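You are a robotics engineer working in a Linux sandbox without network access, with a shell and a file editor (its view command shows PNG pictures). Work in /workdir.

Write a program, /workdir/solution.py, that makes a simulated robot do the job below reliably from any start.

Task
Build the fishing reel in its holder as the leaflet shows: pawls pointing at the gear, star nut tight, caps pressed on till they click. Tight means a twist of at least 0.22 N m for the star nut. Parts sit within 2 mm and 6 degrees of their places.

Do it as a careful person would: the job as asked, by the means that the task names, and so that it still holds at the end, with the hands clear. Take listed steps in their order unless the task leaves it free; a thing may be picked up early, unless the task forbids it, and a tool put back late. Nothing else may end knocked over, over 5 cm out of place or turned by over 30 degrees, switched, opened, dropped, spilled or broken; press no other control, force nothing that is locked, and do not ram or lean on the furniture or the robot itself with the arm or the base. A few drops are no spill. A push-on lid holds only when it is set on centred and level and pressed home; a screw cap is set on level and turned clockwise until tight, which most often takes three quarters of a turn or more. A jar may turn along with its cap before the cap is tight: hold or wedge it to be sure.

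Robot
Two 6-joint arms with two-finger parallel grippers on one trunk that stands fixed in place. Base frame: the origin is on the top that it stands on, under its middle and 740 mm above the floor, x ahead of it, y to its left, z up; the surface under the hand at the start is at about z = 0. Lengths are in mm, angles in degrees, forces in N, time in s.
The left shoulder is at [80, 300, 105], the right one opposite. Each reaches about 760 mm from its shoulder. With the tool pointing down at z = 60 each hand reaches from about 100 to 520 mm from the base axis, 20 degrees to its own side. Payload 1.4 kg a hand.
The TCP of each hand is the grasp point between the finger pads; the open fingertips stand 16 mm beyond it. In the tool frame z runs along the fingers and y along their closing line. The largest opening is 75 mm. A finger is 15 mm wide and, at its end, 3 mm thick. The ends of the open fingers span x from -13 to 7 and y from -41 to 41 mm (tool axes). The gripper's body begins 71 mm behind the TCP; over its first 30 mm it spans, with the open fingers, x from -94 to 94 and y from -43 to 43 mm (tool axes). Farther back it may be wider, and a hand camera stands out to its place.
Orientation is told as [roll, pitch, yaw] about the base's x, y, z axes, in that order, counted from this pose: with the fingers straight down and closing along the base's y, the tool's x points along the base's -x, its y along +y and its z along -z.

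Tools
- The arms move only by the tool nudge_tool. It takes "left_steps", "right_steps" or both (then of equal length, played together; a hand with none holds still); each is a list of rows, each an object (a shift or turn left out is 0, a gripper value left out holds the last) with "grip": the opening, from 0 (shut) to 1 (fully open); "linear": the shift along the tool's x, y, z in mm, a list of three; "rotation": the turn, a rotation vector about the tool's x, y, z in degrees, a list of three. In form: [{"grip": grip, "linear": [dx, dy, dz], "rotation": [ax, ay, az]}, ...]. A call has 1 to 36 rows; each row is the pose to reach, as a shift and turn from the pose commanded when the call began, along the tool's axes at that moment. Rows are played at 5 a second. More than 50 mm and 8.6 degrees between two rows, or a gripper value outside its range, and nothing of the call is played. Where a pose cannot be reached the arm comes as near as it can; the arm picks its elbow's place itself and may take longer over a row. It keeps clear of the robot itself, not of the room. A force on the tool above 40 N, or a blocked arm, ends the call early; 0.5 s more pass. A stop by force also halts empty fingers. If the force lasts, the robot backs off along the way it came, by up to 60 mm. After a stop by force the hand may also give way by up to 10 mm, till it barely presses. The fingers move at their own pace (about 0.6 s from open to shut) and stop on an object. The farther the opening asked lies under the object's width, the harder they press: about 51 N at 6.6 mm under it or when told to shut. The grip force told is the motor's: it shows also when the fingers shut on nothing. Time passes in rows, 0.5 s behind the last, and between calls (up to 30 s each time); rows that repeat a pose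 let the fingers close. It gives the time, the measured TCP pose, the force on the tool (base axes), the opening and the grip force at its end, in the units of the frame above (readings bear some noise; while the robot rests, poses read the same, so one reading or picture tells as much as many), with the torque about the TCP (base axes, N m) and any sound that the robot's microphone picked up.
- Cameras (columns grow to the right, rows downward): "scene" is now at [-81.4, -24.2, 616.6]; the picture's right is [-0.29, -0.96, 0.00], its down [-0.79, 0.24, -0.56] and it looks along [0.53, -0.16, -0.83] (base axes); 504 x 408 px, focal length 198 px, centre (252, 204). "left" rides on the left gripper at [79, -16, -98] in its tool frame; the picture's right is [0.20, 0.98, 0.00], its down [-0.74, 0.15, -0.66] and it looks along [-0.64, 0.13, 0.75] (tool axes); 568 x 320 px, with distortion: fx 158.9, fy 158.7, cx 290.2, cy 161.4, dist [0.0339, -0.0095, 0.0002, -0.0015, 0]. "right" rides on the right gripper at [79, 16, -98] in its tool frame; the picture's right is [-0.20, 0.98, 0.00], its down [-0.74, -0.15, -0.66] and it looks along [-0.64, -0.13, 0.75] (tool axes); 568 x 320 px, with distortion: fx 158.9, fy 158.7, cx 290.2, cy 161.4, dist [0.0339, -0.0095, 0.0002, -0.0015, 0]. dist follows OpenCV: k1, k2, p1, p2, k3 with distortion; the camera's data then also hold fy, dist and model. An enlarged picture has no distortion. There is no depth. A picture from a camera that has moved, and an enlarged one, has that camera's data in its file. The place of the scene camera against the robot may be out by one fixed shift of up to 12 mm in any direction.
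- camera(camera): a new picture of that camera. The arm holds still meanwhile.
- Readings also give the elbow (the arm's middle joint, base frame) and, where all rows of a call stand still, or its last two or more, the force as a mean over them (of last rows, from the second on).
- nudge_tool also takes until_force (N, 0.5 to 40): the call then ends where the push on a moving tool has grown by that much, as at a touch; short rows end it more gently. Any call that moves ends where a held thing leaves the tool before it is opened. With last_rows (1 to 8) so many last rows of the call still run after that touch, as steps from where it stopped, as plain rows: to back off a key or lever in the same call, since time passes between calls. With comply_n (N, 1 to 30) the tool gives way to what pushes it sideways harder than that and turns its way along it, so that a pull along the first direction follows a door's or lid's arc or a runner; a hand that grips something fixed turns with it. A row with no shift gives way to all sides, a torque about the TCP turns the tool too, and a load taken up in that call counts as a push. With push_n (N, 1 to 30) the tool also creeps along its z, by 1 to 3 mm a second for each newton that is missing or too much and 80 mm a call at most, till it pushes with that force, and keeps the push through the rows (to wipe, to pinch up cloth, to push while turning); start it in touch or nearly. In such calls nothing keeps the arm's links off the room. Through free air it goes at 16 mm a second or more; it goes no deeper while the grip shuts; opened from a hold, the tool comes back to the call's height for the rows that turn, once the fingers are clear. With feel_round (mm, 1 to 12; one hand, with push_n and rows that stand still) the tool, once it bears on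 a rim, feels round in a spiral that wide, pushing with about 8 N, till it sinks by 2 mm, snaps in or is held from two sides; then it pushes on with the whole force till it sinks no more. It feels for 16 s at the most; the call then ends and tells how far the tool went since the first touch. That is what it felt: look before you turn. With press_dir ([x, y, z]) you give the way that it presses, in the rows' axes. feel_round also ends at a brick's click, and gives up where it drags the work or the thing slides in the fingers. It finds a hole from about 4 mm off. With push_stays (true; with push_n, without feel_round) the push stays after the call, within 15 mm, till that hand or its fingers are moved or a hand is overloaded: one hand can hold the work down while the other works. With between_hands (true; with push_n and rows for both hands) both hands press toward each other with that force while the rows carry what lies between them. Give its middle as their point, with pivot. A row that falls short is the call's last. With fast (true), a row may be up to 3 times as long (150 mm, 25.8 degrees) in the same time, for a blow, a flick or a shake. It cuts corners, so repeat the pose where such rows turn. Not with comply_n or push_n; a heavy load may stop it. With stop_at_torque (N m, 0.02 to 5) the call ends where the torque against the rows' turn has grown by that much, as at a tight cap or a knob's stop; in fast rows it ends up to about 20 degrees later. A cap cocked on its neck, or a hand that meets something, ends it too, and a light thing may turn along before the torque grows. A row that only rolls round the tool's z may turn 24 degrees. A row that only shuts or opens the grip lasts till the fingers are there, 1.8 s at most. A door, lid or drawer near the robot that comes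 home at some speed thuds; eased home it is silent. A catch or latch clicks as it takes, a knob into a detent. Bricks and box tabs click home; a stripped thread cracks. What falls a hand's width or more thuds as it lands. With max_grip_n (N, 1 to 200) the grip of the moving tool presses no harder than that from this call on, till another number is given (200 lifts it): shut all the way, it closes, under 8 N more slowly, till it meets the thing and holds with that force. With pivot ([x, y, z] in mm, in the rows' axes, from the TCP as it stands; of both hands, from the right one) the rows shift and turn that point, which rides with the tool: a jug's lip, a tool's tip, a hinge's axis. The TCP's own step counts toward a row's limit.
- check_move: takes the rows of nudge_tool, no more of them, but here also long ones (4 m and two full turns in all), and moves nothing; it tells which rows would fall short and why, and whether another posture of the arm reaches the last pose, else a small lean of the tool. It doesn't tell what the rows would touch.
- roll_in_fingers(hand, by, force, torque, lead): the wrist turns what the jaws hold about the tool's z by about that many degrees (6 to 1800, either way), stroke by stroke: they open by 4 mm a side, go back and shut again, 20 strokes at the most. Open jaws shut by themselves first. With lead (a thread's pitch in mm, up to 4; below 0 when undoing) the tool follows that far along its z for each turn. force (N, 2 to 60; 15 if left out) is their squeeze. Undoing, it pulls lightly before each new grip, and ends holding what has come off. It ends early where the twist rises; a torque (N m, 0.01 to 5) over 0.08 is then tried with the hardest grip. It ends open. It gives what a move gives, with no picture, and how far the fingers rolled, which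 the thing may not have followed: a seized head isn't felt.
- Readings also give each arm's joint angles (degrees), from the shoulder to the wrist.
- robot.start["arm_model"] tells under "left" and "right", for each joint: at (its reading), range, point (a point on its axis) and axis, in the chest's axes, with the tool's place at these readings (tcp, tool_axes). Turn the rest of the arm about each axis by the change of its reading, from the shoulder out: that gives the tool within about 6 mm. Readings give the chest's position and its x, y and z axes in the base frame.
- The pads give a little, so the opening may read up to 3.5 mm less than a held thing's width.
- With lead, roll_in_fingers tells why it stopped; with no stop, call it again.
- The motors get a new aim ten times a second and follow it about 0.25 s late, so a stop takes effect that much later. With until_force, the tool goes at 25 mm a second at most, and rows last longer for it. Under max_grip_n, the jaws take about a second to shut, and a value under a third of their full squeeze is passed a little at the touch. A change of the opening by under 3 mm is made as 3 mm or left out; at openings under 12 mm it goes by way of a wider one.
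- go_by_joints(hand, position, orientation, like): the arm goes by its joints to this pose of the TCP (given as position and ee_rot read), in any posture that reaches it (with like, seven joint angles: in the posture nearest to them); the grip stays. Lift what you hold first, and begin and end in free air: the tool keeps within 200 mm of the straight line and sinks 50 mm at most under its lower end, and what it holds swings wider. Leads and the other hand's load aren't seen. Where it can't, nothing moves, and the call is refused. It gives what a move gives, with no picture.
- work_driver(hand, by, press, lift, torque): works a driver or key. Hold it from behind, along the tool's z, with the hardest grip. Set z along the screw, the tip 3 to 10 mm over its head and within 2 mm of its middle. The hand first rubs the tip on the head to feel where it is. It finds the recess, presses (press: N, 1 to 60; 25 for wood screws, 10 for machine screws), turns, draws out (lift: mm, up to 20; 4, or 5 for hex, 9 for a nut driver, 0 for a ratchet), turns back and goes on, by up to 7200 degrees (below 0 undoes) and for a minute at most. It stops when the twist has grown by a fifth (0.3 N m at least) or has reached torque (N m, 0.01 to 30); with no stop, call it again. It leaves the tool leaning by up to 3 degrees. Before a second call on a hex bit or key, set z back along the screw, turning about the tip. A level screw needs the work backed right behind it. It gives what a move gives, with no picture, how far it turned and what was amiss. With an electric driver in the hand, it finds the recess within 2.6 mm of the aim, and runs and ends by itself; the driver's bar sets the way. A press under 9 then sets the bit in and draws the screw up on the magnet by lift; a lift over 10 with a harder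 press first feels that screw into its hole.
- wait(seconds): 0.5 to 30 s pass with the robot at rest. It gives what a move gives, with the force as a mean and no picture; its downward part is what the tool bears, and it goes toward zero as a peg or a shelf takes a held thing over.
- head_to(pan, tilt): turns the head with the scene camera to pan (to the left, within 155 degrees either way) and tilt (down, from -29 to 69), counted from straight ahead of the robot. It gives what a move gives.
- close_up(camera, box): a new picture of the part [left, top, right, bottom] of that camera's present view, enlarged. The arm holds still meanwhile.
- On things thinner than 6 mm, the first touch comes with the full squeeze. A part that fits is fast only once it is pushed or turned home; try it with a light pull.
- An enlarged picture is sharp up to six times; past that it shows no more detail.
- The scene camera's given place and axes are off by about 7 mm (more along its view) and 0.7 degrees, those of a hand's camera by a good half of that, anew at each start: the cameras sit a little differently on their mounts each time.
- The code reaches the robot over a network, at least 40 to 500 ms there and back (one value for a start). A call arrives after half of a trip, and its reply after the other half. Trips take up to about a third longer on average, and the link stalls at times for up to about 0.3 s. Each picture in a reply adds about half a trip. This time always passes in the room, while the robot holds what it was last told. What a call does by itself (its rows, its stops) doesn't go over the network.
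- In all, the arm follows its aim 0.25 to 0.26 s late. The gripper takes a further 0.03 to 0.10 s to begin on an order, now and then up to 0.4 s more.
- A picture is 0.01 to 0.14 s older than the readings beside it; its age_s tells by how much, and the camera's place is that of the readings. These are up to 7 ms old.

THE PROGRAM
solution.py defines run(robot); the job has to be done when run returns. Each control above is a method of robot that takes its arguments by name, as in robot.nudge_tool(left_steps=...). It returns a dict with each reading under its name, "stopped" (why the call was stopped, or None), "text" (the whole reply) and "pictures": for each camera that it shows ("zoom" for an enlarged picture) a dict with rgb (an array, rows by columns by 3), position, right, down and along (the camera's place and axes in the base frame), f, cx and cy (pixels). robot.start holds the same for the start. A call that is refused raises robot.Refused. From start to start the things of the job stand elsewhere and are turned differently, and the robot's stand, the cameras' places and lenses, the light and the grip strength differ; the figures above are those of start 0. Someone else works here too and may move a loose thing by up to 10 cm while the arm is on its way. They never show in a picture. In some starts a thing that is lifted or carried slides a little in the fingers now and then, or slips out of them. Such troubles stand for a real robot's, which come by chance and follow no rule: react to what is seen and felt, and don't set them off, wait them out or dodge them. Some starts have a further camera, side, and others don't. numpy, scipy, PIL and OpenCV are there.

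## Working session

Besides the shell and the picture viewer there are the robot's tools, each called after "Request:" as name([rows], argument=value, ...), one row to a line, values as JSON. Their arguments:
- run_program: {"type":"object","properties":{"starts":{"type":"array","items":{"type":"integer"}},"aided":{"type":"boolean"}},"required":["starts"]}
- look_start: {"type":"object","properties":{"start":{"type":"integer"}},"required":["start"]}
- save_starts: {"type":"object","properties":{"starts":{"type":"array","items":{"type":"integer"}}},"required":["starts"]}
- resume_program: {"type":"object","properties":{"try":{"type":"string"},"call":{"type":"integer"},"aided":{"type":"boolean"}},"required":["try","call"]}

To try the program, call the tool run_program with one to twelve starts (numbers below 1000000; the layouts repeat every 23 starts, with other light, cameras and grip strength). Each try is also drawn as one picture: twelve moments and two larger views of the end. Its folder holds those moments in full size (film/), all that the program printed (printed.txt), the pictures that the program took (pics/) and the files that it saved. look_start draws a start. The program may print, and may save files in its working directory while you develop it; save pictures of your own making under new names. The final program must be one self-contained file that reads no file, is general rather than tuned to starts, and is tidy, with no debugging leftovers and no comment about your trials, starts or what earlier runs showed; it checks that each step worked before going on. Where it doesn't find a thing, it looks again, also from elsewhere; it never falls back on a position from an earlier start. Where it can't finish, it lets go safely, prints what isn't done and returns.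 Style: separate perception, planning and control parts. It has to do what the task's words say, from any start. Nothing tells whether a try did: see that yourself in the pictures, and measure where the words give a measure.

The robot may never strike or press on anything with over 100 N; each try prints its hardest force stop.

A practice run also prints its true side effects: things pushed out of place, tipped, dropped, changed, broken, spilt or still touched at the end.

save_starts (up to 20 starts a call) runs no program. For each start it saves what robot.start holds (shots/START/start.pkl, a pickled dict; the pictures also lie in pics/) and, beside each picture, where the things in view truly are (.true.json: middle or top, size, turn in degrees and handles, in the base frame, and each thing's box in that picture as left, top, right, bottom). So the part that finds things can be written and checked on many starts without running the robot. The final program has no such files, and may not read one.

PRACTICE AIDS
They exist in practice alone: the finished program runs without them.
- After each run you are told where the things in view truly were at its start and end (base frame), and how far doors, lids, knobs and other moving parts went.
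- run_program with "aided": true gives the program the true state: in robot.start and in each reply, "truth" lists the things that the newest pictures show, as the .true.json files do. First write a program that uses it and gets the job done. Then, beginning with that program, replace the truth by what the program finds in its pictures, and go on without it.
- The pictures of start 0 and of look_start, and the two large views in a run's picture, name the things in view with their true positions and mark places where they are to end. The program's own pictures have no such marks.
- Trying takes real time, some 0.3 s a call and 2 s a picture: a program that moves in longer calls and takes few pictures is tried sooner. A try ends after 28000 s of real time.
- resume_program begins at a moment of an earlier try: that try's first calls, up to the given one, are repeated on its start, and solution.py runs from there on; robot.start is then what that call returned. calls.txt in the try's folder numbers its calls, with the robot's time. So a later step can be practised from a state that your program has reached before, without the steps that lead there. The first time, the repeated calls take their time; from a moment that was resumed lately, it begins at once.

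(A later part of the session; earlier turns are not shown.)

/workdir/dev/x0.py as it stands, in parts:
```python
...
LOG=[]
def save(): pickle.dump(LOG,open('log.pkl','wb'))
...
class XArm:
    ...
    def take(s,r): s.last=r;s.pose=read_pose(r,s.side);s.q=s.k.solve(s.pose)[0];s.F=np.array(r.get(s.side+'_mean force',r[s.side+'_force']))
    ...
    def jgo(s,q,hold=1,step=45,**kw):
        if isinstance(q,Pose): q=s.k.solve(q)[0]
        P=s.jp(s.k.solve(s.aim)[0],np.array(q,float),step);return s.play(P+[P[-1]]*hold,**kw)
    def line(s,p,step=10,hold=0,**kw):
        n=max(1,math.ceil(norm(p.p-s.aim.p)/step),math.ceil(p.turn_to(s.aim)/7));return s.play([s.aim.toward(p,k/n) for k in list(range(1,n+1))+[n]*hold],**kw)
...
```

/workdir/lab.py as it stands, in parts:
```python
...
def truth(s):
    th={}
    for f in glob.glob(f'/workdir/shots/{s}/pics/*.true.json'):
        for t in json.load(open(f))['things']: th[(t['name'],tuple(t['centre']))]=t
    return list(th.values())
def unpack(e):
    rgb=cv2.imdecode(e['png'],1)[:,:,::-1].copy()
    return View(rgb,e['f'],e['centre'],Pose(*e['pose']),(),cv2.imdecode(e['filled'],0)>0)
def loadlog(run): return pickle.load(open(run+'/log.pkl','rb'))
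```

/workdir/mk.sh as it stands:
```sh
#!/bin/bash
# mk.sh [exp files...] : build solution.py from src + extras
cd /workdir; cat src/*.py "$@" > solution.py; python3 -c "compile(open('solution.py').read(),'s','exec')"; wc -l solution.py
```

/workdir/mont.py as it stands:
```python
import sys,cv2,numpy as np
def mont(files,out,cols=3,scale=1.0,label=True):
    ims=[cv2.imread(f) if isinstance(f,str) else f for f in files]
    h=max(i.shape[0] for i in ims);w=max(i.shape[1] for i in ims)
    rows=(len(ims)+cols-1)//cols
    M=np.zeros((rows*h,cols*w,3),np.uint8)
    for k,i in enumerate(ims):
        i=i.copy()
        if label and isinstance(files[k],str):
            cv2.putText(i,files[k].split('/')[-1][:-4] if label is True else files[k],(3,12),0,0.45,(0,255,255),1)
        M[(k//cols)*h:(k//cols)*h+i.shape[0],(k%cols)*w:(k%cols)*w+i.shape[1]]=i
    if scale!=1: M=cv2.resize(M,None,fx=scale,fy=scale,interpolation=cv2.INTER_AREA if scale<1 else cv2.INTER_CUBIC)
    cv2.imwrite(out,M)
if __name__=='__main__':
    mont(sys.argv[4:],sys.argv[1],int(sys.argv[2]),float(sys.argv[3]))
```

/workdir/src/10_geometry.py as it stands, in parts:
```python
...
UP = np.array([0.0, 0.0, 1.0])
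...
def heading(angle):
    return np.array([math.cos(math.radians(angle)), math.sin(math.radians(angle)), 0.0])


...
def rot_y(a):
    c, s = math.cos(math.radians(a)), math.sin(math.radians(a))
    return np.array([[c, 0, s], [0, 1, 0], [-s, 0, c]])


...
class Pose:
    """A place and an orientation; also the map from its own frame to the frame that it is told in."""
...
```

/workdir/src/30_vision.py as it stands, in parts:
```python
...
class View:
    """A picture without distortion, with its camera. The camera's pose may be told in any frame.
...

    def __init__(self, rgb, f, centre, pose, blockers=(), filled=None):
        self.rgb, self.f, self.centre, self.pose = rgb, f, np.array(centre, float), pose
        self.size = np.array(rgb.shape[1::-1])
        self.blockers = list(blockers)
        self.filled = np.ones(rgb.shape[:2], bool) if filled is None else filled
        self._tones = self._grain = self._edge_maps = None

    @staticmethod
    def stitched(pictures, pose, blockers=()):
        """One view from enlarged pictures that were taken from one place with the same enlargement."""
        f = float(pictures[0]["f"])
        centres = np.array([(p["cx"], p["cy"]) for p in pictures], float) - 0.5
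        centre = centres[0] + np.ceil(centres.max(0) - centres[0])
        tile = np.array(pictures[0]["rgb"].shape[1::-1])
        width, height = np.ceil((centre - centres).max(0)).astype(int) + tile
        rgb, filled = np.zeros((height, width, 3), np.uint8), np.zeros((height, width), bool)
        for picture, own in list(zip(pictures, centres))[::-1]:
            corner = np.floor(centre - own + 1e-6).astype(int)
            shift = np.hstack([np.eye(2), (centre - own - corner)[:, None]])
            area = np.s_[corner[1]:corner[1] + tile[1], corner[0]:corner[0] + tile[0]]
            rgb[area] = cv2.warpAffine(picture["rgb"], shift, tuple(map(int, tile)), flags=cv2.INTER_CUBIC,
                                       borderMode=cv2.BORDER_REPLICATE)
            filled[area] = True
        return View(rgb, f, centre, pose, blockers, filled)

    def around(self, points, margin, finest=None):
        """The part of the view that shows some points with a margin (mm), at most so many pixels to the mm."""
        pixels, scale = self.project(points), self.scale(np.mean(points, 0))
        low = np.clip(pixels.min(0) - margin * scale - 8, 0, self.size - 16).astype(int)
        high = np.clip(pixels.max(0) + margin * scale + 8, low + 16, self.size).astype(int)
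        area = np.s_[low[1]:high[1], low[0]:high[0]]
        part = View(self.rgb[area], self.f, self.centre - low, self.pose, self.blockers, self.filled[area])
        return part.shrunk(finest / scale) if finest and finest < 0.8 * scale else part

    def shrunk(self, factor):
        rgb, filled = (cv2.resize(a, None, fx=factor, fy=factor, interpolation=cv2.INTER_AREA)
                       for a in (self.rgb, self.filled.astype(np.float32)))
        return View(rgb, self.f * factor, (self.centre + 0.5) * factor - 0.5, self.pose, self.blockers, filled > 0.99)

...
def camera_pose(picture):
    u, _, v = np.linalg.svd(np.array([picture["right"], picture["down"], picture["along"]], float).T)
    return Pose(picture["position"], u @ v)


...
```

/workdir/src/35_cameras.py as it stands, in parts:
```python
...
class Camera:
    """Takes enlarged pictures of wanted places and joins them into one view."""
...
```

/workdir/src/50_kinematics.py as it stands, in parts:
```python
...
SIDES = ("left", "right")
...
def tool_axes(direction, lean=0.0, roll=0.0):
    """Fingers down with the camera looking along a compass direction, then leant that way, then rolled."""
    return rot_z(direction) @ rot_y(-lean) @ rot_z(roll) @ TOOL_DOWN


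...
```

View /workdir/v/a.png

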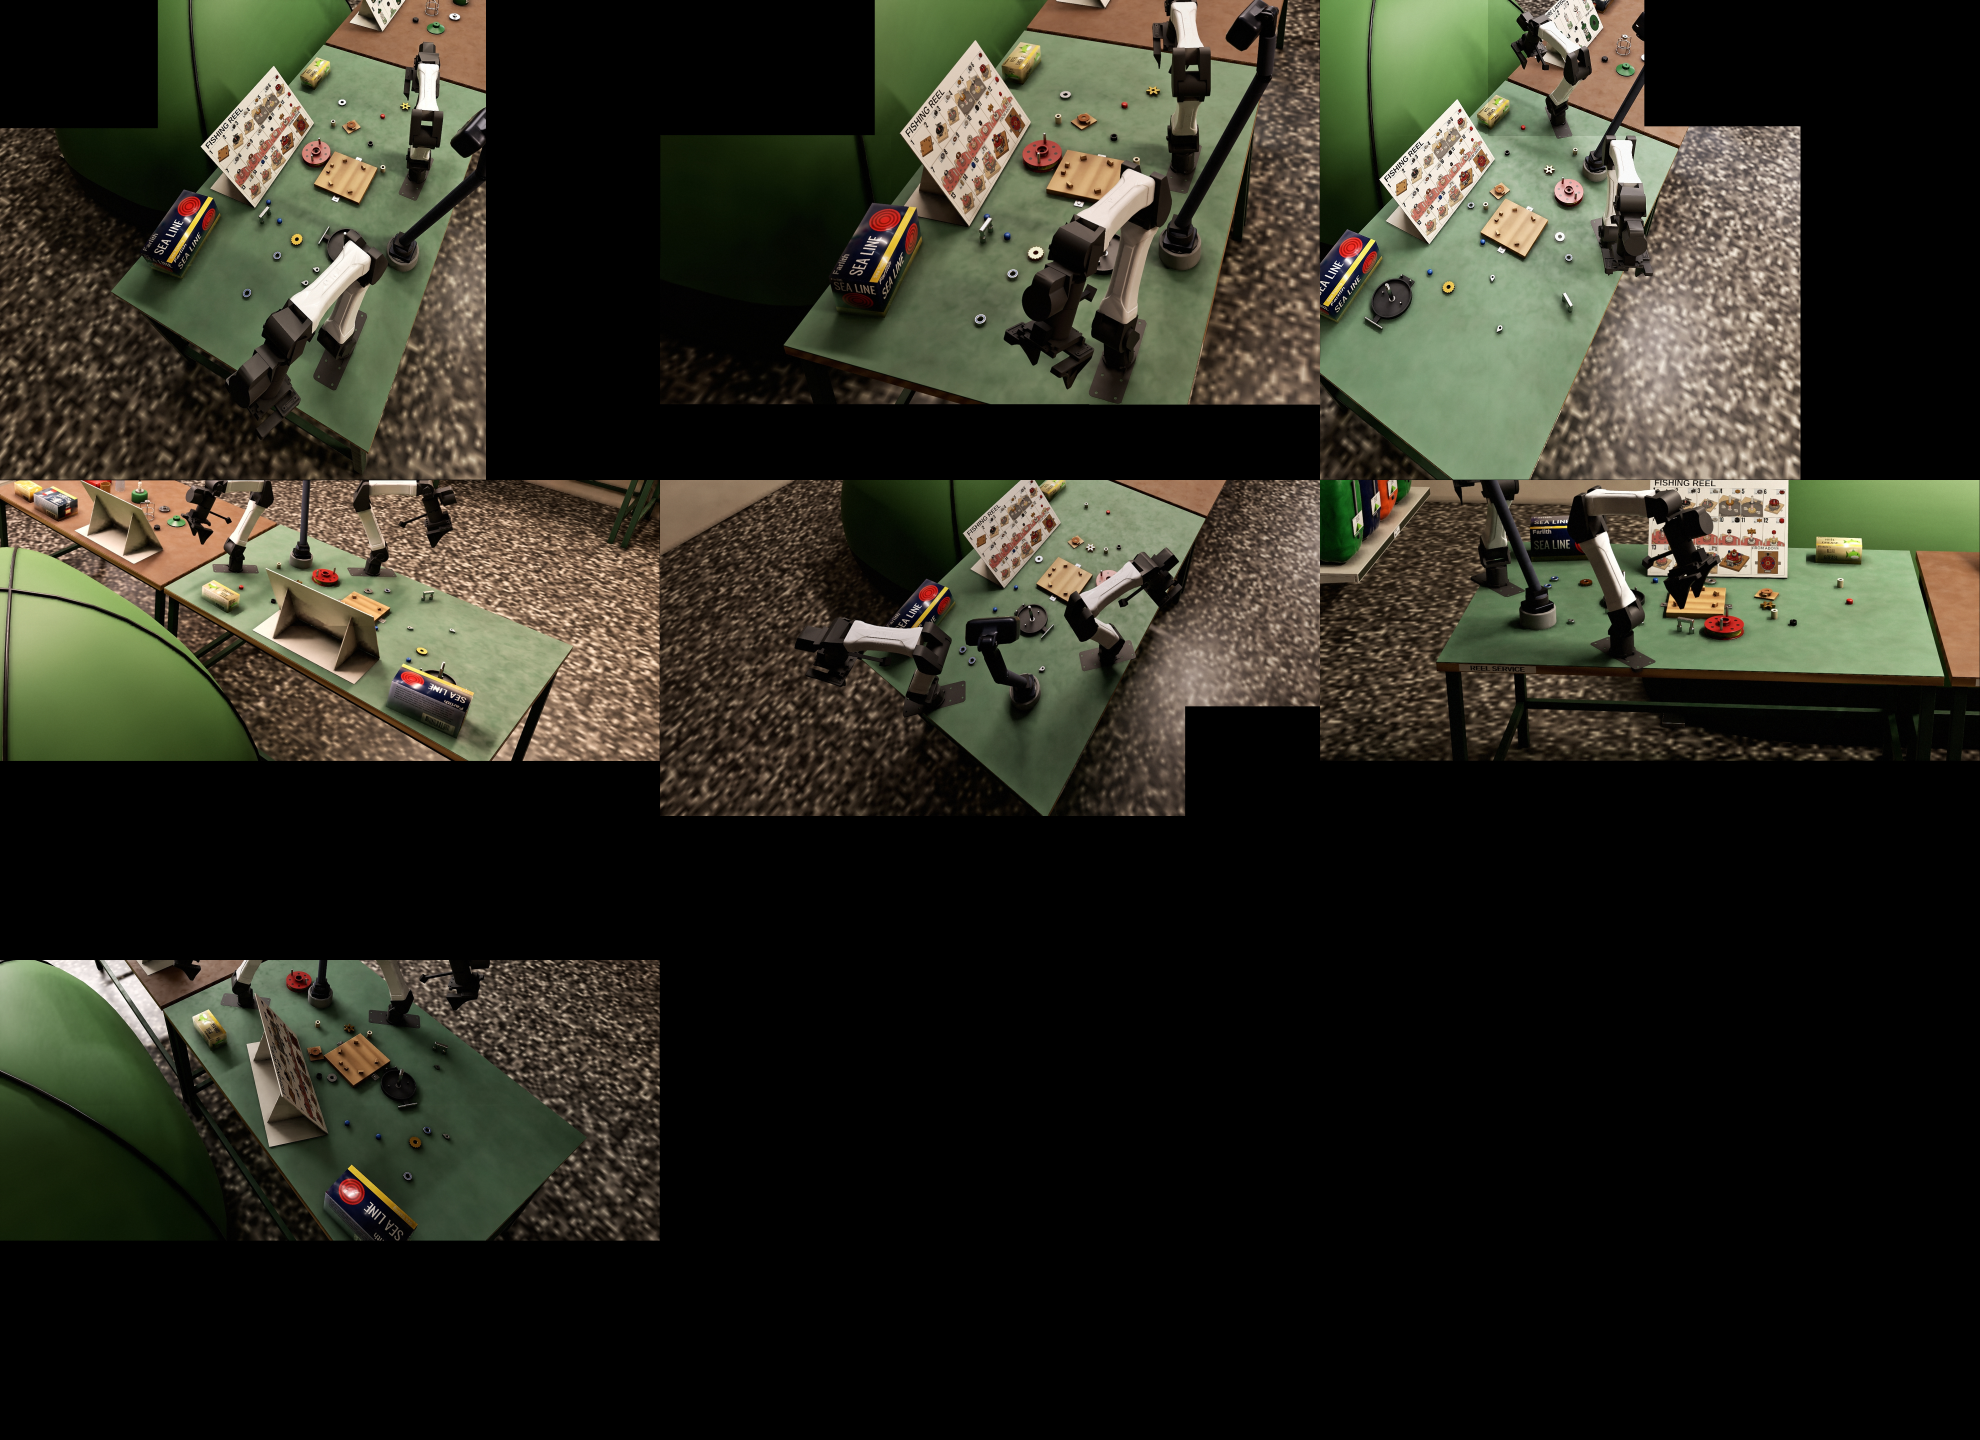

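```bash
cd /workdir; python3 - <<'EOF'
s=open('src/30_vision.py').read()
a=s.index('    @staticmethod\n    def stitched');b=s.index('    def around')
new='''    @staticmethod
    def stitched(pictures, pose, blockers=()):
        """One view from enlarged pictures that were taken from one place, with their exposures made alike."""
        f = float(np.median([picture["f"] for picture in pictures]))
        tiles = [(p["rgb"], f / p["f"], (0.5 - np.array([p["cx"], p["cy"]])) * f / p["f"]) for p in pictures]
        starts = np.array([start for _, _, start in tiles])
        ends = np.array([start + (np.array(rgb.shape[1::-1]) - 1) * stretch for rgb, stretch, start in tiles])
        centre = -starts.min(0)
        width, height = np.floor(ends.max(0) + centre + 1e-6).astype(int) + 1
        whole, filled = np.zeros((height, width, 3), np.float32), np.zeros((height, width), bool)
        for (rgb, stretch, start), end in zip(tiles, ends):
            low, high = np.ceil(start + centre - 1e-6).astype(int), np.floor(end + centre + 1e-6).astype(int) + 1
            move = np.hstack([stretch * np.eye(2), (start + centre - low)[:, None]])
            tile = cv2.warpAffine(rgb, move, tuple(map(int, high - low)), flags=cv2.INTER_CUBIC,
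                                  borderMode=cv2.BORDER_REPLICATE).astype(np.float32)
            area = np.s_[low[1]:high[1], low[0]:high[0]]
            shared = filled[area] & (tile.max(2) < 240) & (tile.max(2) > 25)
            if shared.sum() > 100:
                tile *= np.median((whole[area][shared] + 1) / (tile[shared] + 1), 0)
            whole[area] = np.where(filled[area][..., None], whole[area], tile)
            filled[area] = True
        return View(np.clip(whole + 0.5, 0, 255).astype(np.uint8), f, centre, pose, blockers, filled)

'''
open('src/30_vision.py','w').write(s[:a]+new+s[b:])
EOF
cat > exp/e8.py <<'EOF'
def keep(tag,pics,**kw):
    if not pics: return
    v=View.stitched(pics,camera_pose(pics[0]))
    LOG.append(dict(tag=tag,png=cv2.imencode('.jpg',v.rgb[:,:,::-1],[1,97,cv2.IMWRITE_JPEG_SAMPLING_FACTOR,cv2.IMWRITE_JPEG_SAMPLING_FACTOR_444])[1],filled=cv2.imencode('.png',v.filled.astype('u1'))[1],f=v.f,centre=v.centre,pose=(v.pose.p,v.pose.R),n=len(pics),**kw))
def run(robot):
    A={s:XArm(robot,s) for s in SIDES};C={c:Camera(robot,c) for c in robot.start['pictures']}
    G=np.array([(x,y,0) for x in range(-260,880,20) for y in range(-1100,1101,20)],float)
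    G=G[np.minimum(*[np.hypot(G[:,0]-60,G[:,1]-y) for y in(300,-300)])<830];G=G[(G[:,0]>-40)|(abs(G[:,1])<400)]
    TR={}
    def tr(cams):
        for c in cams:
            r=robot.camera(camera=c)
            for t in (r.get('truth') or []): TR[t['name'],tuple(t['centre'])]=t
        return r
    def qs(): return {s:a.q for s,a in A.items()}
    def hand(a,tag,P,z): keep(tag,C[a.side].take(a.pose@a.mount,P,z),side=a.side,tool=(a.pose.p,a.pose.R),gap=a.last[a.side+'_finger_gap'],qs=qs())
    def station(a,d,r=200,z=205,lean=26): return Pose(a.k.base*[1,1,0]+r*heading(d*a.k.sign)+z*UP,tool_axes(d*a.k.sign,lean))
    def scene():
        if 'head pan, tilt' in robot.start:
            for pan in(-30,30):
                robot.head_to(pan=pan,tilt=58);r=tr(['scene'])
                keep('head',C['scene'].take(camera_pose(r['pictures']['scene']),G[G[:,1]*np.sign(pan)>-120],5),qs=qs())
        else: keep('fixed',C['scene'].take(C['scene'].told,G,6),qs=qs())
        if 'side' in C: keep('side',C['side'].take(C['side'].told,G,6),qs=qs())
        tr(C)
    for s,a in A.items():
        a.line(Pose(a.aim.p*[1,1,0]+[0,0,max(a.aim.p[2],175)],rot_y(-20)@a.aim.R),step=30)
        a.jgo(station(a,90,150))
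        hand(a,'fingers',a.pose([[0,-50,20],[0,50,20],[0,-50,-40],[0,50,-40]]),2.0)
    scene()
    for s,a in A.items():
        for d in (-15,-65):
            a.jgo(station(a,d,200,170,15))
            P=G[np.hypot(*(G-a.pose.p)[:,:2].T)<330]
            hand(a,'station',P,3);tr([s])
        a.jgo(station(a,-20,150))
    scene()
    a=A['right'];t0=a.last['t'];r=robot.wait(seconds=.5);t0=r['t']
    e=[0,-26,20];r=robot.go_by_joints(hand='right',position=a.aim.p.tolist(),orientation=e);print(r['t']-t0,r['text'][:200],r['right_position'],a.aim.p)
    LOG.append(dict(tag='truth',things=list(TR.values())))
    print(len(TR),[e.get('n') for e in LOG]);save()
EOF
./mk.sh dev/x0.py exp/e8.py
```

```text
894 solution.py
```

Request:
run_program(starts=[24,3,4,28,7,10,34,14,15,18], aided=true)

```text
start 24: the program ran to its end; ended at 52 s after 116 calls; force stops 0; side effects: none; picture: runs/013_start24/film.png
truly, at the start (base frame, mm): reel back plate middle [142.0, -58.0, 49.0], turned -1.0 degrees; check pawl middle [152.0, 119.0, 5.0], turned 76.0 degrees; check pawl middle [417.0, -47.0, 5.0], turned 173.0 degrees; ratchet gear middle [297.0, 140.0, 5.0], turned 104.0 degrees; ball bearing middle [359.0, 70.0, 4.0], turned 59.0 degrees; line spool middle [160.0, -623.0, 29.0], turned -78.0 degrees; ball bearing middle [393.0, -137.0, 4.0], turned -74.0 degrees; cork washer middle [449.0, -244.0, 17.0], turned -52.0 degrees; pressure plate middle [453.0, -369.0, 4.0], turned 41.0 degrees; spacer sleeve middle [366.0, -270.0, 6.0], turned 124.0 degrees; reel handle middle [422.0, -609.0, 13.0], turned 94.0 degrees; reel handle middle [354.0, -446.0, 13.0], turned 14.0 degrees; line guard middle [432.0, 88.0, 21.0], turned -158.0 degrees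; spindle cap middle [373.0, -528.0, 7.0], turned 153.0 degrees; handle cap middle [348.0, 0.0, 7.0], turned -53.0 degrees; washer rest middle [449.0, -244.0, 8.0], turned -52.0 degrees
truly, at the end (base frame, mm): reel back plate middle [142.0, -58.0, 49.0], turned -1.0 degrees; check pawl middle [152.0, 119.0, 5.0], turned 76.0 degrees; check pawl middle [417.0, -47.0, 5.0], turned 173.0 degrees; ratchet gear middle [297.0, 140.0, 5.0], turned 104.0 degrees; ball bearing middle [359.0, 70.0, 4.0], turned 59.0 degrees; ball bearing middle [393.0, -137.0, 4.0], turned -74.0 degrees; cork washer middle [449.0, -244.0, 17.0], turned -52.0 degrees; pressure plate middle [453.0, -369.0, 4.0], turned 41.0 degrees; spacer sleeve middle [366.0, -270.0, 6.0], turned 124.0 degrees; reel handle middle [422.0, -609.0, 13.0], turned 94.0 degrees; reel handle middle [354.0, -446.0, 13.0], turned 14.0 degrees; line guard middle [432.0, 88.0, 21.0], turned -158.0 degrees; star nut middle [189.0, -403.0, 6.0], turned -122.0 degrees; spindle cap middle [373.0, -528.0, 7.0], turned 153.0 degrees; handle cap middle [348.0, 0.0, 7.0], turned -53.0 degrees; handle cap middle [308.0, 52.0, 7.0], turned -42.0 degrees
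0.8999999999999986 t: 52.4
left_position: [204.3, 247.8, 206.6]
left_ee_rot: [0.1, -26.6, -19.9]
left_force: [-0.3, -1.4, 1.2]
left_ft_torque: [-0.03, -0.03, 0.01]
left_finger_gap: 75.0
left_finger_force: 0.0
left_joint [203.2, -247.6, 207.2] [ 200.95 -248.7   205.  ]
20 [1, 1, 15, 15, 6, 6, 6, 6, 15, 15, None]

start 3: the program ran to its end; ended at 64 s after 98 calls; force stops 0; side effects: none; picture: runs/013_start3/film.png
truly, at the start (base frame, mm): reel back plate middle [176.0, 53.0, 49.0], turned -92.0 degrees; ratchet gear middle [328.0, 98.0, 5.0], turned -95.0 degrees; ball bearing middle [356.0, 169.0, 4.0], turned -161.0 degrees; line spool middle [439.0, -222.0, 29.0], turned -80.0 degrees; ball bearing middle [374.0, 302.0, 4.0], turned -15.0 degrees; cork washer middle [382.0, -405.0, 17.0], turned -121.0 degrees; pressure plate middle [478.0, -509.0, 4.0], turned -122.0 degrees; spacer sleeve middle [275.0, -358.0, 6.0], turned -170.0 degrees; reel handle middle [454.0, -384.0, 13.0], turned -107.0 degrees; line guard middle [467.0, 76.0, 21.0], turned 85.0 degrees; spindle cap middle [288.0, -510.0, 7.0], turned -159.0 degrees; handle cap middle [416.0, 67.0, 7.0], turned -66.0 degrees; handle cap middle [490.0, 25.0, 7.0], turned -158.0 degrees; washer rest middle [382.0, -405.0, 8.0], turned -121.0 degrees; leaflet middle [621.0, -146.0, 133.0], turned -89.0 degrees; sea line box middle [650.0, 250.0, 55.0], turned -82.0 degrees
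truly, at the end (base frame, mm): reel back plate middle [176.0, 53.0, 49.0], turned -92.0 degrees; check pawl middle [234.0, 204.0, 5.0], turned 22.0 degrees; check pawl middle [224.0, 155.0, 5.0], turned 9.0 degrees; ratchet gear middle [328.0, 98.0, 5.0], turned -95.0 degrees; ball bearing middle [356.0, 169.0, 4.0], turned -161.0 degrees; line spool middle [439.0, -222.0, 29.0], turned -80.0 degrees; ball bearing middle [374.0, 302.0, 4.0], turned -15.0 degrees; cork washer middle [382.0, -405.0, 17.0], turned -121.0 degrees; pressure plate middle [478.0, -509.0, 4.0], turned -122.0 degrees; spacer sleeve middle [275.0, -358.0, 6.0], turned -170.0 degrees; reel handle middle [454.0, -384.0, 13.0], turned -107.0 degrees; reel handle middle [182.0, -266.0, 13.0], turned 77.0 degrees; line guard middle [467.0, 76.0, 21.0], turned 85.0 degrees; spindle cap middle [288.0, -510.0, 7.0], turned -159.0 degrees; handle cap middle [416.0, 67.0, 7.0], turned -66.0 degrees; handle cap middle [490.0, 25.0, 7.0], turned -158.0 degrees
0.8999999999999986 t: 63.6
left_position: [203.9, 246.3, 207.4]
left_ee_rot: [0.0, -26.9, -19.9]
left_force: [-0.2, -1.4, 1.0]
left_ft_torque: [-0.01, 0.01, 0.05]
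left_finger_gap: 75.0
left_finger_force: 0.1
left_joint  [203.7, -248.8, 205.9] [ 200.95 -248.7   205.  ]
19 [1, 1, 15, 9, 6, 6, 6, 6, 15, 9, None]

start 4: the program ran to its end; ended at 38 s after 88 calls; force stops 0; side effects: none; picture: runs/013_start4/film.png
truly, at the start (base frame, mm): reel back plate middle [785.0, 308.0, 49.0], turned -43.0 degrees; check pawl middle [471.0, 322.0, 5.0], turned 72.0 degrees; check pawl middle [480.0, 479.0, 5.0], turned 35.0 degrees; ratchet gear middle [610.0, 314.0, 5.0], turned -20.0 degrees; line spool middle [134.0, 76.0, 29.0], turned 108.0 degrees; ball bearing middle [494.0, 33.0, 4.0], turned -143.0 degrees; cork washer middle [380.0, -3.0, 17.0], turned -151.0 degrees; spacer sleeve middle [314.0, -176.0, 6.0], turned -171.0 degrees; reel handle middle [443.0, 54.0, 13.0], turned 82.0 degrees; line guard middle [264.0, 463.0, 21.0], turned -77.0 degrees; spindle cap middle [218.0, -295.0, 7.0], turned -25.0 degrees; handle cap middle [662.0, 248.0, 7.0], turned -76.0 degrees; handle cap middle [478.0, 188.0, 7.0], turned -121.0 degrees; reel grease box middle [325.0, -396.0, 30.0], turned -137.0 degrees; washer rest middle [380.0, -3.0, 8.0], turned -151.0 degrees; leaflet middle [581.0, -71.0, 133.0], turned -133.0 degrees
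truly, at the end (base frame, mm): reel back plate middle [785.0, 308.0, 49.0], turned -43.0 degrees; check pawl middle [471.0, 322.0, 5.0], turned 72.0 degrees; check pawl middle [480.0, 479.0, 5.0], turned 35.0 degrees; ratchet gear middle [610.0, 314.0, 5.0], turned -20.0 degrees; ball bearing middle [212.0, 318.0, 4.0], turned 120.0 degrees; line spool middle [134.0, 76.0, 29.0], turned 108.0 degrees; ball bearing middle [494.0, 33.0, 4.0], turned -143.0 degrees; cork washer middle [380.0, -3.0, 17.0], turned -151.0 degrees; pressure plate middle [218.0, 238.0, 4.0], turned 56.0 degrees; spacer sleeve middle [314.0, -176.0, 6.0], turned -171.0 degrees; reel handle middle [443.0, 54.0, 13.0], turned 82.0 degrees; line guard middle [264.0, 463.0, 21.0], turned -77.0 degrees; star nut middle [173.0, -49.0, 6.0], turned -139.0 degrees; spindle cap middle [218.0, -295.0, 7.0], turned -25.0 degrees; handle cap middle [478.0, 188.0, 7.0], turned -121.0 degrees; reel grease box middle [325.0, -396.0, 30.0], turned -137.0 degrees
0.7999999999999972 t: 37.9
left_position: [204.4, 247.4, 207.2]
left_ee_rot: [0.2, -26.9, -19.9]
left_force: [0.4, -2.3, 0.6]
left_ft_torque: [0.0, -0.03, 0.05]
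left_finger_gap: 74.9
left_finger_force: 0.0
left_joint an [203.5, -247.6, 206.2] [ 200.95 -248.7   205.  ]
20 [1, 1, 12, 6, 6, 6, 8, 6, 12, 6, None]

start 28: the program ran to its end; ended at 53 s after 152 calls; force stops 0; side effects: none; picture: runs/013_start28/film.png
truly, at the start (base frame, mm): reel back plate middle [184.0, -128.0, 49.0], turned 112.0 degrees; check pawl middle [149.0, 18.0, 5.0], turned -58.0 degrees; check pawl middle [102.0, -35.0, 5.0], turned 116.0 degrees; ratchet gear middle [225.0, 61.0, 5.0], turned 73.0 degrees; ball bearing middle [393.0, -77.0, 4.0], turned 85.0 degrees; line spool middle [509.0, -408.0, 29.0], turned -160.0 degrees; ball bearing middle [296.0, 107.0, 4.0], turned 98.0 degrees; cork washer middle [593.0, -258.0, 17.0], turned -43.0 degrees; pressure plate middle [647.0, -598.0, 4.0], turned 75.0 degrees; spacer sleeve middle [624.0, -210.0, 6.0], turned -47.0 degrees; reel handle middle [506.0, -570.0, 13.0], turned -18.0 degrees; reel handle middle [363.0, -469.0, 13.0], turned -25.0 degrees; line guard middle [50.0, 52.0, 21.0], turned -46.0 degrees; star nut middle [636.0, -343.0, 6.0], turned -173.0 degrees; handle cap middle [357.0, -43.0, 7.0], turned 5.0 degrees; handle cap middle [448.0, -46.0, 7.0], turned -42.0 degrees
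truly, at the end (base frame, mm): reel back plate middle [184.0, -128.0, 49.0], turned 112.0 degrees; check pawl middle [149.0, 18.0, 5.0], turned -58.0 degrees; check pawl middle [102.0, -35.0, 5.0], turned 116.0 degrees; ratchet gear middle [225.0, 61.0, 5.0], turned 73.0 degrees; ball bearing middle [393.0, -77.0, 4.0], turned 85.0 degrees; line spool middle [509.0, -408.0, 29.0], turned -160.0 degrees; ball bearing middle [296.0, 107.0, 4.0], turned 98.0 degrees; cork washer middle [593.0, -258.0, 17.0], turned -43.0 degrees; pressure plate middle [647.0, -598.0, 4.0], turned 75.0 degrees; spacer sleeve middle [624.0, -210.0, 6.0], turned -47.0 degrees; reel handle middle [506.0, -570.0, 13.0], turned -18.0 degrees; reel handle middle [363.0, -469.0, 13.0], turned -25.0 degrees; line guard middle [50.0, 52.0, 21.0], turned -46.0 degrees; star nut middle [636.0, -343.0, 6.0], turned -173.0 degrees; spindle cap middle [657.0, -404.0, 7.0], turned 40.0 degrees; handle cap middle [357.0, -43.0, 7.0], turned 5.0 degrees
0.7999999999999972 t: 53.4
left_position: [203.5, 247.8, 206.4]
left_ee_rot: [0.0, -26.0, -19.8]
left_force: [0.1, 0.4, 0.3]
left_ft_torque: [-0.02, -0.01, 0.04]
left_finger_gap: 75.0
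left_finger_force: 0.2
left_joint a [203.1, -247.0, 206.6] [ 200.95 -248.7   205.  ]
19 [1, 1, 24, 24, 6, 6, 6, 6, 24, 24, None]

start 7: the program ran to its end; ended at 48 s after 150 calls; force stops 0; side effects: none; picture: runs/013_start7/film.png
truly, at the start (base frame, mm): reel back plate middle [789.0, 315.0, 49.0], turned -47.0 degrees; check pawl middle [598.0, 294.0, 5.0], turned 11.0 degrees; ratchet gear middle [711.0, 413.0, 5.0], turned -67.0 degrees; ball bearing middle [469.0, 189.0, 4.0], turned 110.0 degrees; line spool middle [172.0, 192.0, 29.0], turned -115.0 degrees; ball bearing middle [534.0, 221.0, 4.0], turned -72.0 degrees; cork washer middle [193.0, -16.0, 17.0], turned -148.0 degrees; pressure plate middle [165.0, -93.0, 4.0], turned -107.0 degrees; spacer sleeve middle [88.0, -29.0, 6.0], turned -91.0 degrees; reel handle middle [325.0, 298.0, 13.0], turned 5.0 degrees; reel handle middle [316.0, -10.0, 13.0], turned 24.0 degrees; line guard middle [420.0, 260.0, 21.0], turned 2.0 degrees; star nut middle [220.0, -220.0, 6.0], turned -32.0 degrees; spindle cap middle [89.0, -180.0, 7.0], turned -81.0 degrees; handle cap middle [613.0, 227.0, 7.0], turned -149.0 degrees; handle cap middle [514.0, 144.0, 7.0], turned -72.0 degrees
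truly, at the end (base frame, mm): reel back plate middle [789.0, 315.0, 49.0], turned -47.0 degrees; ratchet gear middle [711.0, 413.0, 5.0], turned -67.0 degrees; ball bearing middle [469.0, 189.0, 4.0], turned 110.0 degrees; line spool middle [172.0, 192.0, 29.0], turned -115.0 degrees; ball bearing middle [534.0, 221.0, 4.0], turned -72.0 degrees; cork washer middle [193.0, -16.0, 17.0], turned -148.0 degrees; pressure plate middle [165.0, -93.0, 4.0], turned -107.0 degrees; spacer sleeve middle [88.0, -29.0, 6.0], turned -91.0 degrees; reel handle middle [325.0, 298.0, 13.0], turned 5.0 degrees; reel handle middle [316.0, -10.0, 13.0], turned 24.0 degrees; line guard middle [420.0, 260.0, 21.0], turned 2.0 degrees; star nut middle [220.0, -220.0, 6.0], turned -32.0 degrees; spindle cap middle [89.0, -180.0, 7.0], turned -81.0 degrees; handle cap middle [514.0, 144.0, 7.0], turned -72.0 degrees; reel grease box middle [325.0, -396.0, 30.0], turned -137.0 degrees; washer rest middle [193.0, -16.0, 8.0], turned -148.0 degrees
0.7000000000000028 t: 48.2
left_position: [205.6, 250.1, 208.3]
left_ee_rot: [0.3, -26.5, -19.9]
left_force: [-0.6, -0.5, 0.8]
left_ft_torque: [0.02, 0.01, 0.02]
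left_finger_gap: 75.0
left_finger_force: 0.1
left_joint a [203.1, -247.3, 206.4] [ 200.95 -248.7   205.  ]
20 [1, 1, 23, 23, 6, 6, 8, 6, 23, 23, None]

start 10: the program ran to its end; ended at 108 s after 152 calls; force stops 0; side effects: none; picture: runs/013_start10/film.png
truly, at the start (base frame, mm): reel back plate middle [289.0, 393.0, 49.0], turned 110.0 degrees; check pawl middle [403.0, 592.0, 5.0], turned -135.0 degrees; ratchet gear middle [668.0, 274.0, 5.0], turned 112.0 degrees; ball bearing middle [524.0, 406.0, 4.0], turned 43.0 degrees; line spool middle [197.0, 113.0, 29.0], turned 45.0 degrees; cork washer middle [383.0, 91.0, 17.0], turned -147.0 degrees; pressure plate middle [251.0, -5.0, 4.0], turned 45.0 degrees; spacer sleeve middle [158.0, -69.0, 6.0], turned -12.0 degrees; reel handle middle [341.0, 30.0, 13.0], turned -22.0 degrees; reel handle middle [329.0, -28.0, 13.0], turned -150.0 degrees; line guard middle [742.0, 413.0, 21.0], turned -97.0 degrees; star nut middle [140.0, 15.0, 6.0], turned -105.0 degrees; spindle cap middle [110.0, -54.0, 7.0], turned -76.0 degrees; handle cap middle [629.0, 379.0, 7.0], turned -168.0 degrees; handle cap middle [526.0, 165.0, 7.0], turned 5.0 degrees; reel grease box middle [325.0, -325.0, 30.0], turned -137.0 degrees
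truly, at the end (base frame, mm): reel back plate middle [289.0, 393.0, 49.0], turned 110.0 degrees; check pawl middle [403.0, 592.0, 5.0], turned -135.0 degrees; check pawl middle [603.0, 414.0, 5.0], turned 118.0 degrees; ratchet gear middle [668.0, 274.0, 5.0], turned 112.0 degrees; ball bearing middle [524.0, 406.0, 4.0], turned 43.0 degrees; line spool middle [197.0, 113.0, 29.0], turned 45.0 degrees; ball bearing middle [700.0, 450.0, 4.0], turned 68.0 degrees; cork washer middle [383.0, 91.0, 17.0], turned -147.0 degrees; pressure plate middle [251.0, -5.0, 4.0], turned 45.0 degrees; spacer sleeve middle [158.0, -69.0, 6.0], turned -12.0 degrees; reel handle middle [341.0, 30.0, 13.0], turned -22.0 degrees; reel handle middle [329.0, -28.0, 13.0], turned -150.0 degrees; line guard middle [742.0, 413.0, 21.0], turned -97.0 degrees; star nut middle [140.0, 15.0, 6.0], turned -105.0 degrees; spindle cap middle [110.0, -54.0, 7.0], turned -76.0 degrees; handle cap middle [526.0, 165.0, 7.0], turned 5.0 degrees
1.0999999999999943 t: 108.3
left_position: [204.2, 249.2, 206.6]
left_ee_rot: [0.1, -26.6, -19.7]
left_force: [0.4, -0.7, 0.7]
left_ft_torque: [0.01, -0.04, 0.0]
left_finger_gap: 75.0
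left_finger_force: 0.1
left_joint a [203.8, -248.3, 207.2] [ 200.95 -248.7   205.  ]
20 [1, 1, 24, 24, 6, 6, 6, 6, 24, 24, None]

start 34: the program ran to its end; ended at 56 s after 98 calls; force stops 0; side effects: none; picture: runs/013_start34/film.png
truly, at the start (base frame, mm): reel back plate middle [274.0, 338.0, 49.0], turned -87.0 degrees; check pawl middle [502.0, 438.0, 5.0], turned -29.0 degrees; check pawl middle [581.0, 389.0, 5.0], turned -118.0 degrees; ratchet gear middle [576.0, 323.0, 5.0], turned 32.0 degrees; ball bearing middle [781.0, 350.0, 4.0], turned -79.0 degrees; line spool middle [123.0, 106.0, 29.0], turned -12.0 degrees; ball bearing middle [656.0, 252.0, 4.0], turned 144.0 degrees; cork washer middle [404.0, -52.0, 17.0], turned -133.0 degrees; line guard middle [459.0, 333.0, 21.0], turned 78.0 degrees; handle cap middle [620.0, 186.0, 7.0], turned -23.0 degrees; handle cap middle [478.0, 132.0, 7.0], turned -141.0 degrees; reel grease box middle [325.0, -396.0, 30.0], turned -137.0 degrees; washer rest middle [404.0, -52.0, 8.0], turned -133.0 degrees; leaflet middle [593.0, -65.0, 133.0], turned -135.0 degrees
truly, at the end (base frame, mm): reel back plate middle [274.0, 338.0, 49.0], turned -87.0 degrees; check pawl middle [502.0, 438.0, 5.0], turned -29.0 degrees; ratchet gear middle [576.0, 323.0, 5.0], turned 32.0 degrees; line spool middle [123.0, 106.0, 29.0], turned -12.0 degrees; ball bearing middle [656.0, 252.0, 4.0], turned 144.0 degrees; cork washer middle [404.0, -52.0, 17.0], turned -133.0 degrees; pressure plate middle [228.0, -249.0, 4.0], turned 138.0 degrees; spacer sleeve middle [315.0, -80.0, 6.0], turned -80.0 degrees; reel handle middle [250.0, 139.0, 13.0], turned 158.0 degrees; reel handle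 middle [265.0, 56.0, 13.0], turned 50.0 degrees; line guard middle [459.0, 333.0, 21.0], turned 78.0 degrees; star nut middle [123.0, -56.0, 6.0], turned -25.0 degrees; spindle cap middle [163.0, -205.0, 7.0], turned -167.0 degrees; handle cap middle [478.0, 132.0, 7.0], turned -141.0 degrees; reel grease box middle [325.0, -396.0, 30.0], turned -137.0 degrees; washer rest middle [404.0, -52.0, 8.0], turned -133.0 degrees
0.8999999999999986 t: 55.9
left_position: [202.4, 248.4, 207.7]
left_ee_rot: [0.3, -26.5, -20.1]
left_force: [-0.1, -0.7, 1.4]
left_ft_torque: [0.01, -0.03, -0.01]
left_finger_gap: 75.2
left_finger_force: 0.1
left_joint [203.8, -247.9, 205.5] [ 200.95 -248.7   205.  ]
19 [1, 1, 15, 8, 6, 6, 8, 6, 15, 8, None]

start 14: the program ran to its end; ended at 48 s after 160 calls; force stops 0; side effects: none; picture: runs/013_start14/film.png
truly, at the start (base frame, mm): reel back plate middle [283.0, -56.0, 49.0], turned 144.0 degrees; ratchet gear middle [230.0, 55.0, 5.0], turned 12.0 degrees; ball bearing middle [518.0, -33.0, 4.0], turned -66.0 degrees; line spool middle [245.0, -412.0, 29.0], turned -128.0 degrees; ball bearing middle [376.0, 87.0, 4.0], turned 37.0 degrees; cork washer middle [654.0, -231.0, 17.0], turned -65.0 degrees; pressure plate middle [803.0, -274.0, 4.0], turned 171.0 degrees; spacer sleeve middle [476.0, -356.0, 6.0], turned -77.0 degrees; reel handle middle [311.0, -286.0, 13.0], turned -98.0 degrees; reel handle middle [551.0, -538.0, 13.0], turned -55.0 degrees; line guard middle [168.0, -3.0, 21.0], turned -137.0 degrees; star nut middle [431.0, -445.0, 6.0], turned -55.0 degrees; handle cap middle [490.0, -74.0, 7.0], turned -85.0 degrees; handle cap middle [502.0, -265.0, 7.0], turned -47.0 degrees; sea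 line box middle [354.0, 354.0, 55.0], turned -37.0 degrees; washer rest middle [654.0, -231.0, 8.0], turned -65.0 degrees
truly, at the end (base frame, mm): reel back plate middle [283.0, -56.0, 49.0], turned 144.0 degrees; check pawl middle [105.0, -100.0, 5.0], turned -148.0 degrees; check pawl middle [158.0, -251.0, 5.0], turned -47.0 degrees; ratchet gear middle [230.0, 55.0, 5.0], turned 12.0 degrees; ball bearing middle [518.0, -33.0, 4.0], turned -66.0 degrees; line spool middle [245.0, -412.0, 29.0], turned -128.0 degrees; ball bearing middle [376.0, 87.0, 4.0], turned 37.0 degrees; cork washer middle [654.0, -231.0, 17.0], turned -65.0 degrees; pressure plate middle [803.0, -274.0, 4.0], turned 171.0 degrees; spacer sleeve middle [476.0, -356.0, 6.0], turned -77.0 degrees; reel handle middle [311.0, -286.0, 13.0], turned -98.0 degrees; reel handle middle [551.0, -538.0, 13.0], turned -55.0 degrees; line guard middle [168.0, -3.0, 21.0], turned -137.0 degrees; star nut middle [431.0, -445.0, 6.0], turned -55.0 degrees; spindle cap middle [579.0, -511.0, 7.0], turned -38.0 degrees; handle cap middle [490.0, -74.0, 7.0], turned -85.0 degrees
0.7999999999999972 t: 47.8
left_position: [203.2, 249.6, 205.9]
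left_ee_rot: [0.1, -26.6, -20.0]
left_force: [-0.6, -1.1, 0.6]
left_ft_torque: [0.0, -0.07, 0.03]
left_finger_gap: 75.0
left_finger_force: 0.1
left_joint a [204.3, -249.3, 207.6] [ 200.95 -248.7   205.  ]
18 [1, 1, 20, 20, 11, 6, 6, 6, 6, 20, 20, 11, None]

start 15: the program ran to its end; ended at 44 s after 98 calls; force stops 0; side effects: none; picture: runs/013_start15/film.png
truly, at the start (base frame, mm): reel back plate middle [258.0, -54.0, 49.0], turned 128.0 degrees; line spool middle [345.0, -383.0, 29.0], turned 36.0 degrees; cork washer middle [597.0, -292.0, 17.0], turned -63.0 degrees; pressure plate middle [540.0, -113.0, 4.0], turned -140.0 degrees; spacer sleeve middle [518.0, -477.0, 6.0], turned 75.0 degrees; reel handle middle [807.0, -388.0, 13.0], turned 93.0 degrees; line guard middle [264.0, -317.0, 21.0], turned -64.0 degrees; star nut middle [545.0, -349.0, 6.0], turned -165.0 degrees; spindle cap middle [740.0, -485.0, 7.0], turned 51.0 degrees; handle cap middle [338.0, 88.0, 7.0], turned -114.0 degrees; handle cap middle [420.0, -1.0, 7.0], turned -26.0 degrees; sea line box middle [354.0, 354.0, 55.0], turned -37.0 degrees; washer rest middle [597.0, -292.0, 8.0], turned -63.0 degrees; leaflet middle [647.0, -29.0, 133.0], turned -44.0 degrees
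truly, at the end (base frame, mm): reel back plate middle [258.0, -54.0, 49.0], turned 128.0 degrees; check pawl middle [208.0, -197.0, 5.0], turned 35.0 degrees; ratchet gear middle [257.0, 126.0, 5.0], turned 138.0 degrees; ball bearing middle [156.0, 177.0, 4.0], turned -78.0 degrees; line spool middle [345.0, -383.0, 29.0], turned 36.0 degrees; ball bearing middle [204.0, 211.0, 4.0], turned 71.0 degrees; cork washer middle [597.0, -292.0, 17.0], turned -63.0 degrees; pressure plate middle [540.0, -113.0, 4.0], turned -140.0 degrees; spacer sleeve middle [518.0, -477.0, 6.0], turned 75.0 degrees; reel handle middle [508.0, -413.0, 13.0], turned 35.0 degrees; line guard middle [264.0, -317.0, 21.0], turned -64.0 degrees; star nut middle [545.0, -349.0, 6.0], turned -165.0 degrees; handle cap middle [338.0, 88.0, 7.0], turned -114.0 degrees; handle cap middle [420.0, -1.0, 7.0], turned -26.0 degrees; sea line box middle [354.0, 354.0, 55.0], turned -37.0 degrees; washer rest middle [597.0, -292.0, 8.0], turned -63.0 degrees
0.7999999999999972 t: 43.5
left_position: [203.8, 247.1, 207.2]
left_ee_rot: [0.1, -26.7, -20.0]
left_force: [0.2, -0.2, 0.9]
left_ft_torque: [-0.01, -0.04, 0.02]
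left_finger_gap: 75.0
left_finger_force: 0.0
left_joint  [203.8, -248.0, 205.7] [ 200.95 -248.7   205.  ]
19 [1, 1, 14, 8, 6, 6, 8, 8, 14, 8, None]

start 18: the program ran to its end; ended at 131 s after 150 calls; force stops 0; side effects: none; picture: runs/013_start18/film.png
truly, at the start (base frame, mm): reel back plate middle [247.0, -50.0, 49.0], turned -45.0 degrees; ratchet gear middle [311.0, 157.0, 5.0], turned 108.0 degrees; ball bearing middle [284.0, -193.0, 4.0], turned 125.0 degrees; line spool middle [304.0, -324.0, 29.0], turned -6.0 degrees; ball bearing middle [364.0, -76.0, 4.0], turned -73.0 degrees; cork washer middle [553.0, -268.0, 17.0], turned -22.0 degrees; pressure plate middle [559.0, -575.0, 4.0], turned 113.0 degrees; spacer sleeve middle [435.0, -362.0, 6.0], turned -123.0 degrees; reel handle middle [663.0, -247.0, 13.0], turned 66.0 degrees; reel handle middle [626.0, -418.0, 13.0], turned 170.0 degrees; line guard middle [364.0, 116.0, 21.0], turned 108.0 degrees; star nut middle [645.0, -343.0, 6.0], turned -41.0 degrees; spindle cap middle [823.0, -376.0, 7.0], turned -57.0 degrees; handle cap middle [430.0, 51.0, 7.0], turned -30.0 degrees; handle cap middle [515.0, -113.0, 7.0], turned -88.0 degrees; sea line box middle [354.0, 353.0, 55.0], turned -37.0 degrees
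truly, at the end (base frame, mm): reel back plate middle [247.0, -50.0, 49.0], turned -45.0 degrees; check pawl middle [265.0, 100.0, 5.0], turned -78.0 degrees; check pawl middle [127.0, 29.0, 5.0], turned 106.0 degrees; ratchet gear middle [311.0, 157.0, 5.0], turned 108.0 degrees; ball bearing middle [284.0, -193.0, 4.0], turned 125.0 degrees; line spool middle [304.0, -324.0, 29.0], turned -6.0 degrees; ball bearing middle [364.0, -76.0, 4.0], turned -73.0 degrees; cork washer middle [553.0, -268.0, 17.0], turned -22.0 degrees; pressure plate middle [559.0, -575.0, 4.0], turned 113.0 degrees; spacer sleeve middle [435.0, -362.0, 6.0], turned -123.0 degrees; reel handle middle [663.0, -247.0, 13.0], turned 66.0 degrees; reel handle middle [626.0, -418.0, 13.0], turned 170.0 degrees; line guard middle [364.0, 116.0, 21.0], turned 108.0 degrees; star nut middle [645.0, -343.0, 6.0], turned -41.0 degrees; handle cap middle [430.0, 51.0, 7.0], turned -30.0 degrees; sea line box middle [354.0, 353.0, 55.0], turned -37.0 degrees
1.0999999999999943 t: 130.4
left_position: [204.2, 245.4, 206.3]
left_ee_rot: [0.1, -26.7, -20.6]
left_force: [-0.3, -1.2, 0.5]
left_ft_torque: [-0.03, -0.05, -0.01]
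left_finger_gap: 75.0
left_finger_force: 0.1
left_joi [203.3, -248.3, 206.7] [ 200.95 -248.7   205.  ]
19 [1, 1, 18, 18, 8, 6, 6, 8, 8, 18, 18, 8, None]
```

```bash
cd /workdir
cat > t21.py <<'EOF'
from lab import *
ims=[]
for s in (24,28,7,10,14,18):
  L=loadlog(f'runs/013_start{s}')
  for e in [e for e in L if e['tag']=='head'][:2]:
        v=unpack(e);k=min(500/v.size[0],400/v.size[1])
        ims.append(cv2.resize(v.rgb[:,:,::-1],None,fx=k,fy=k,interpolation=cv2.INTER_AREA))
mont(ims,'v/a.png',4)
EOF
python3 t21.py
```

```text
(no output)
```

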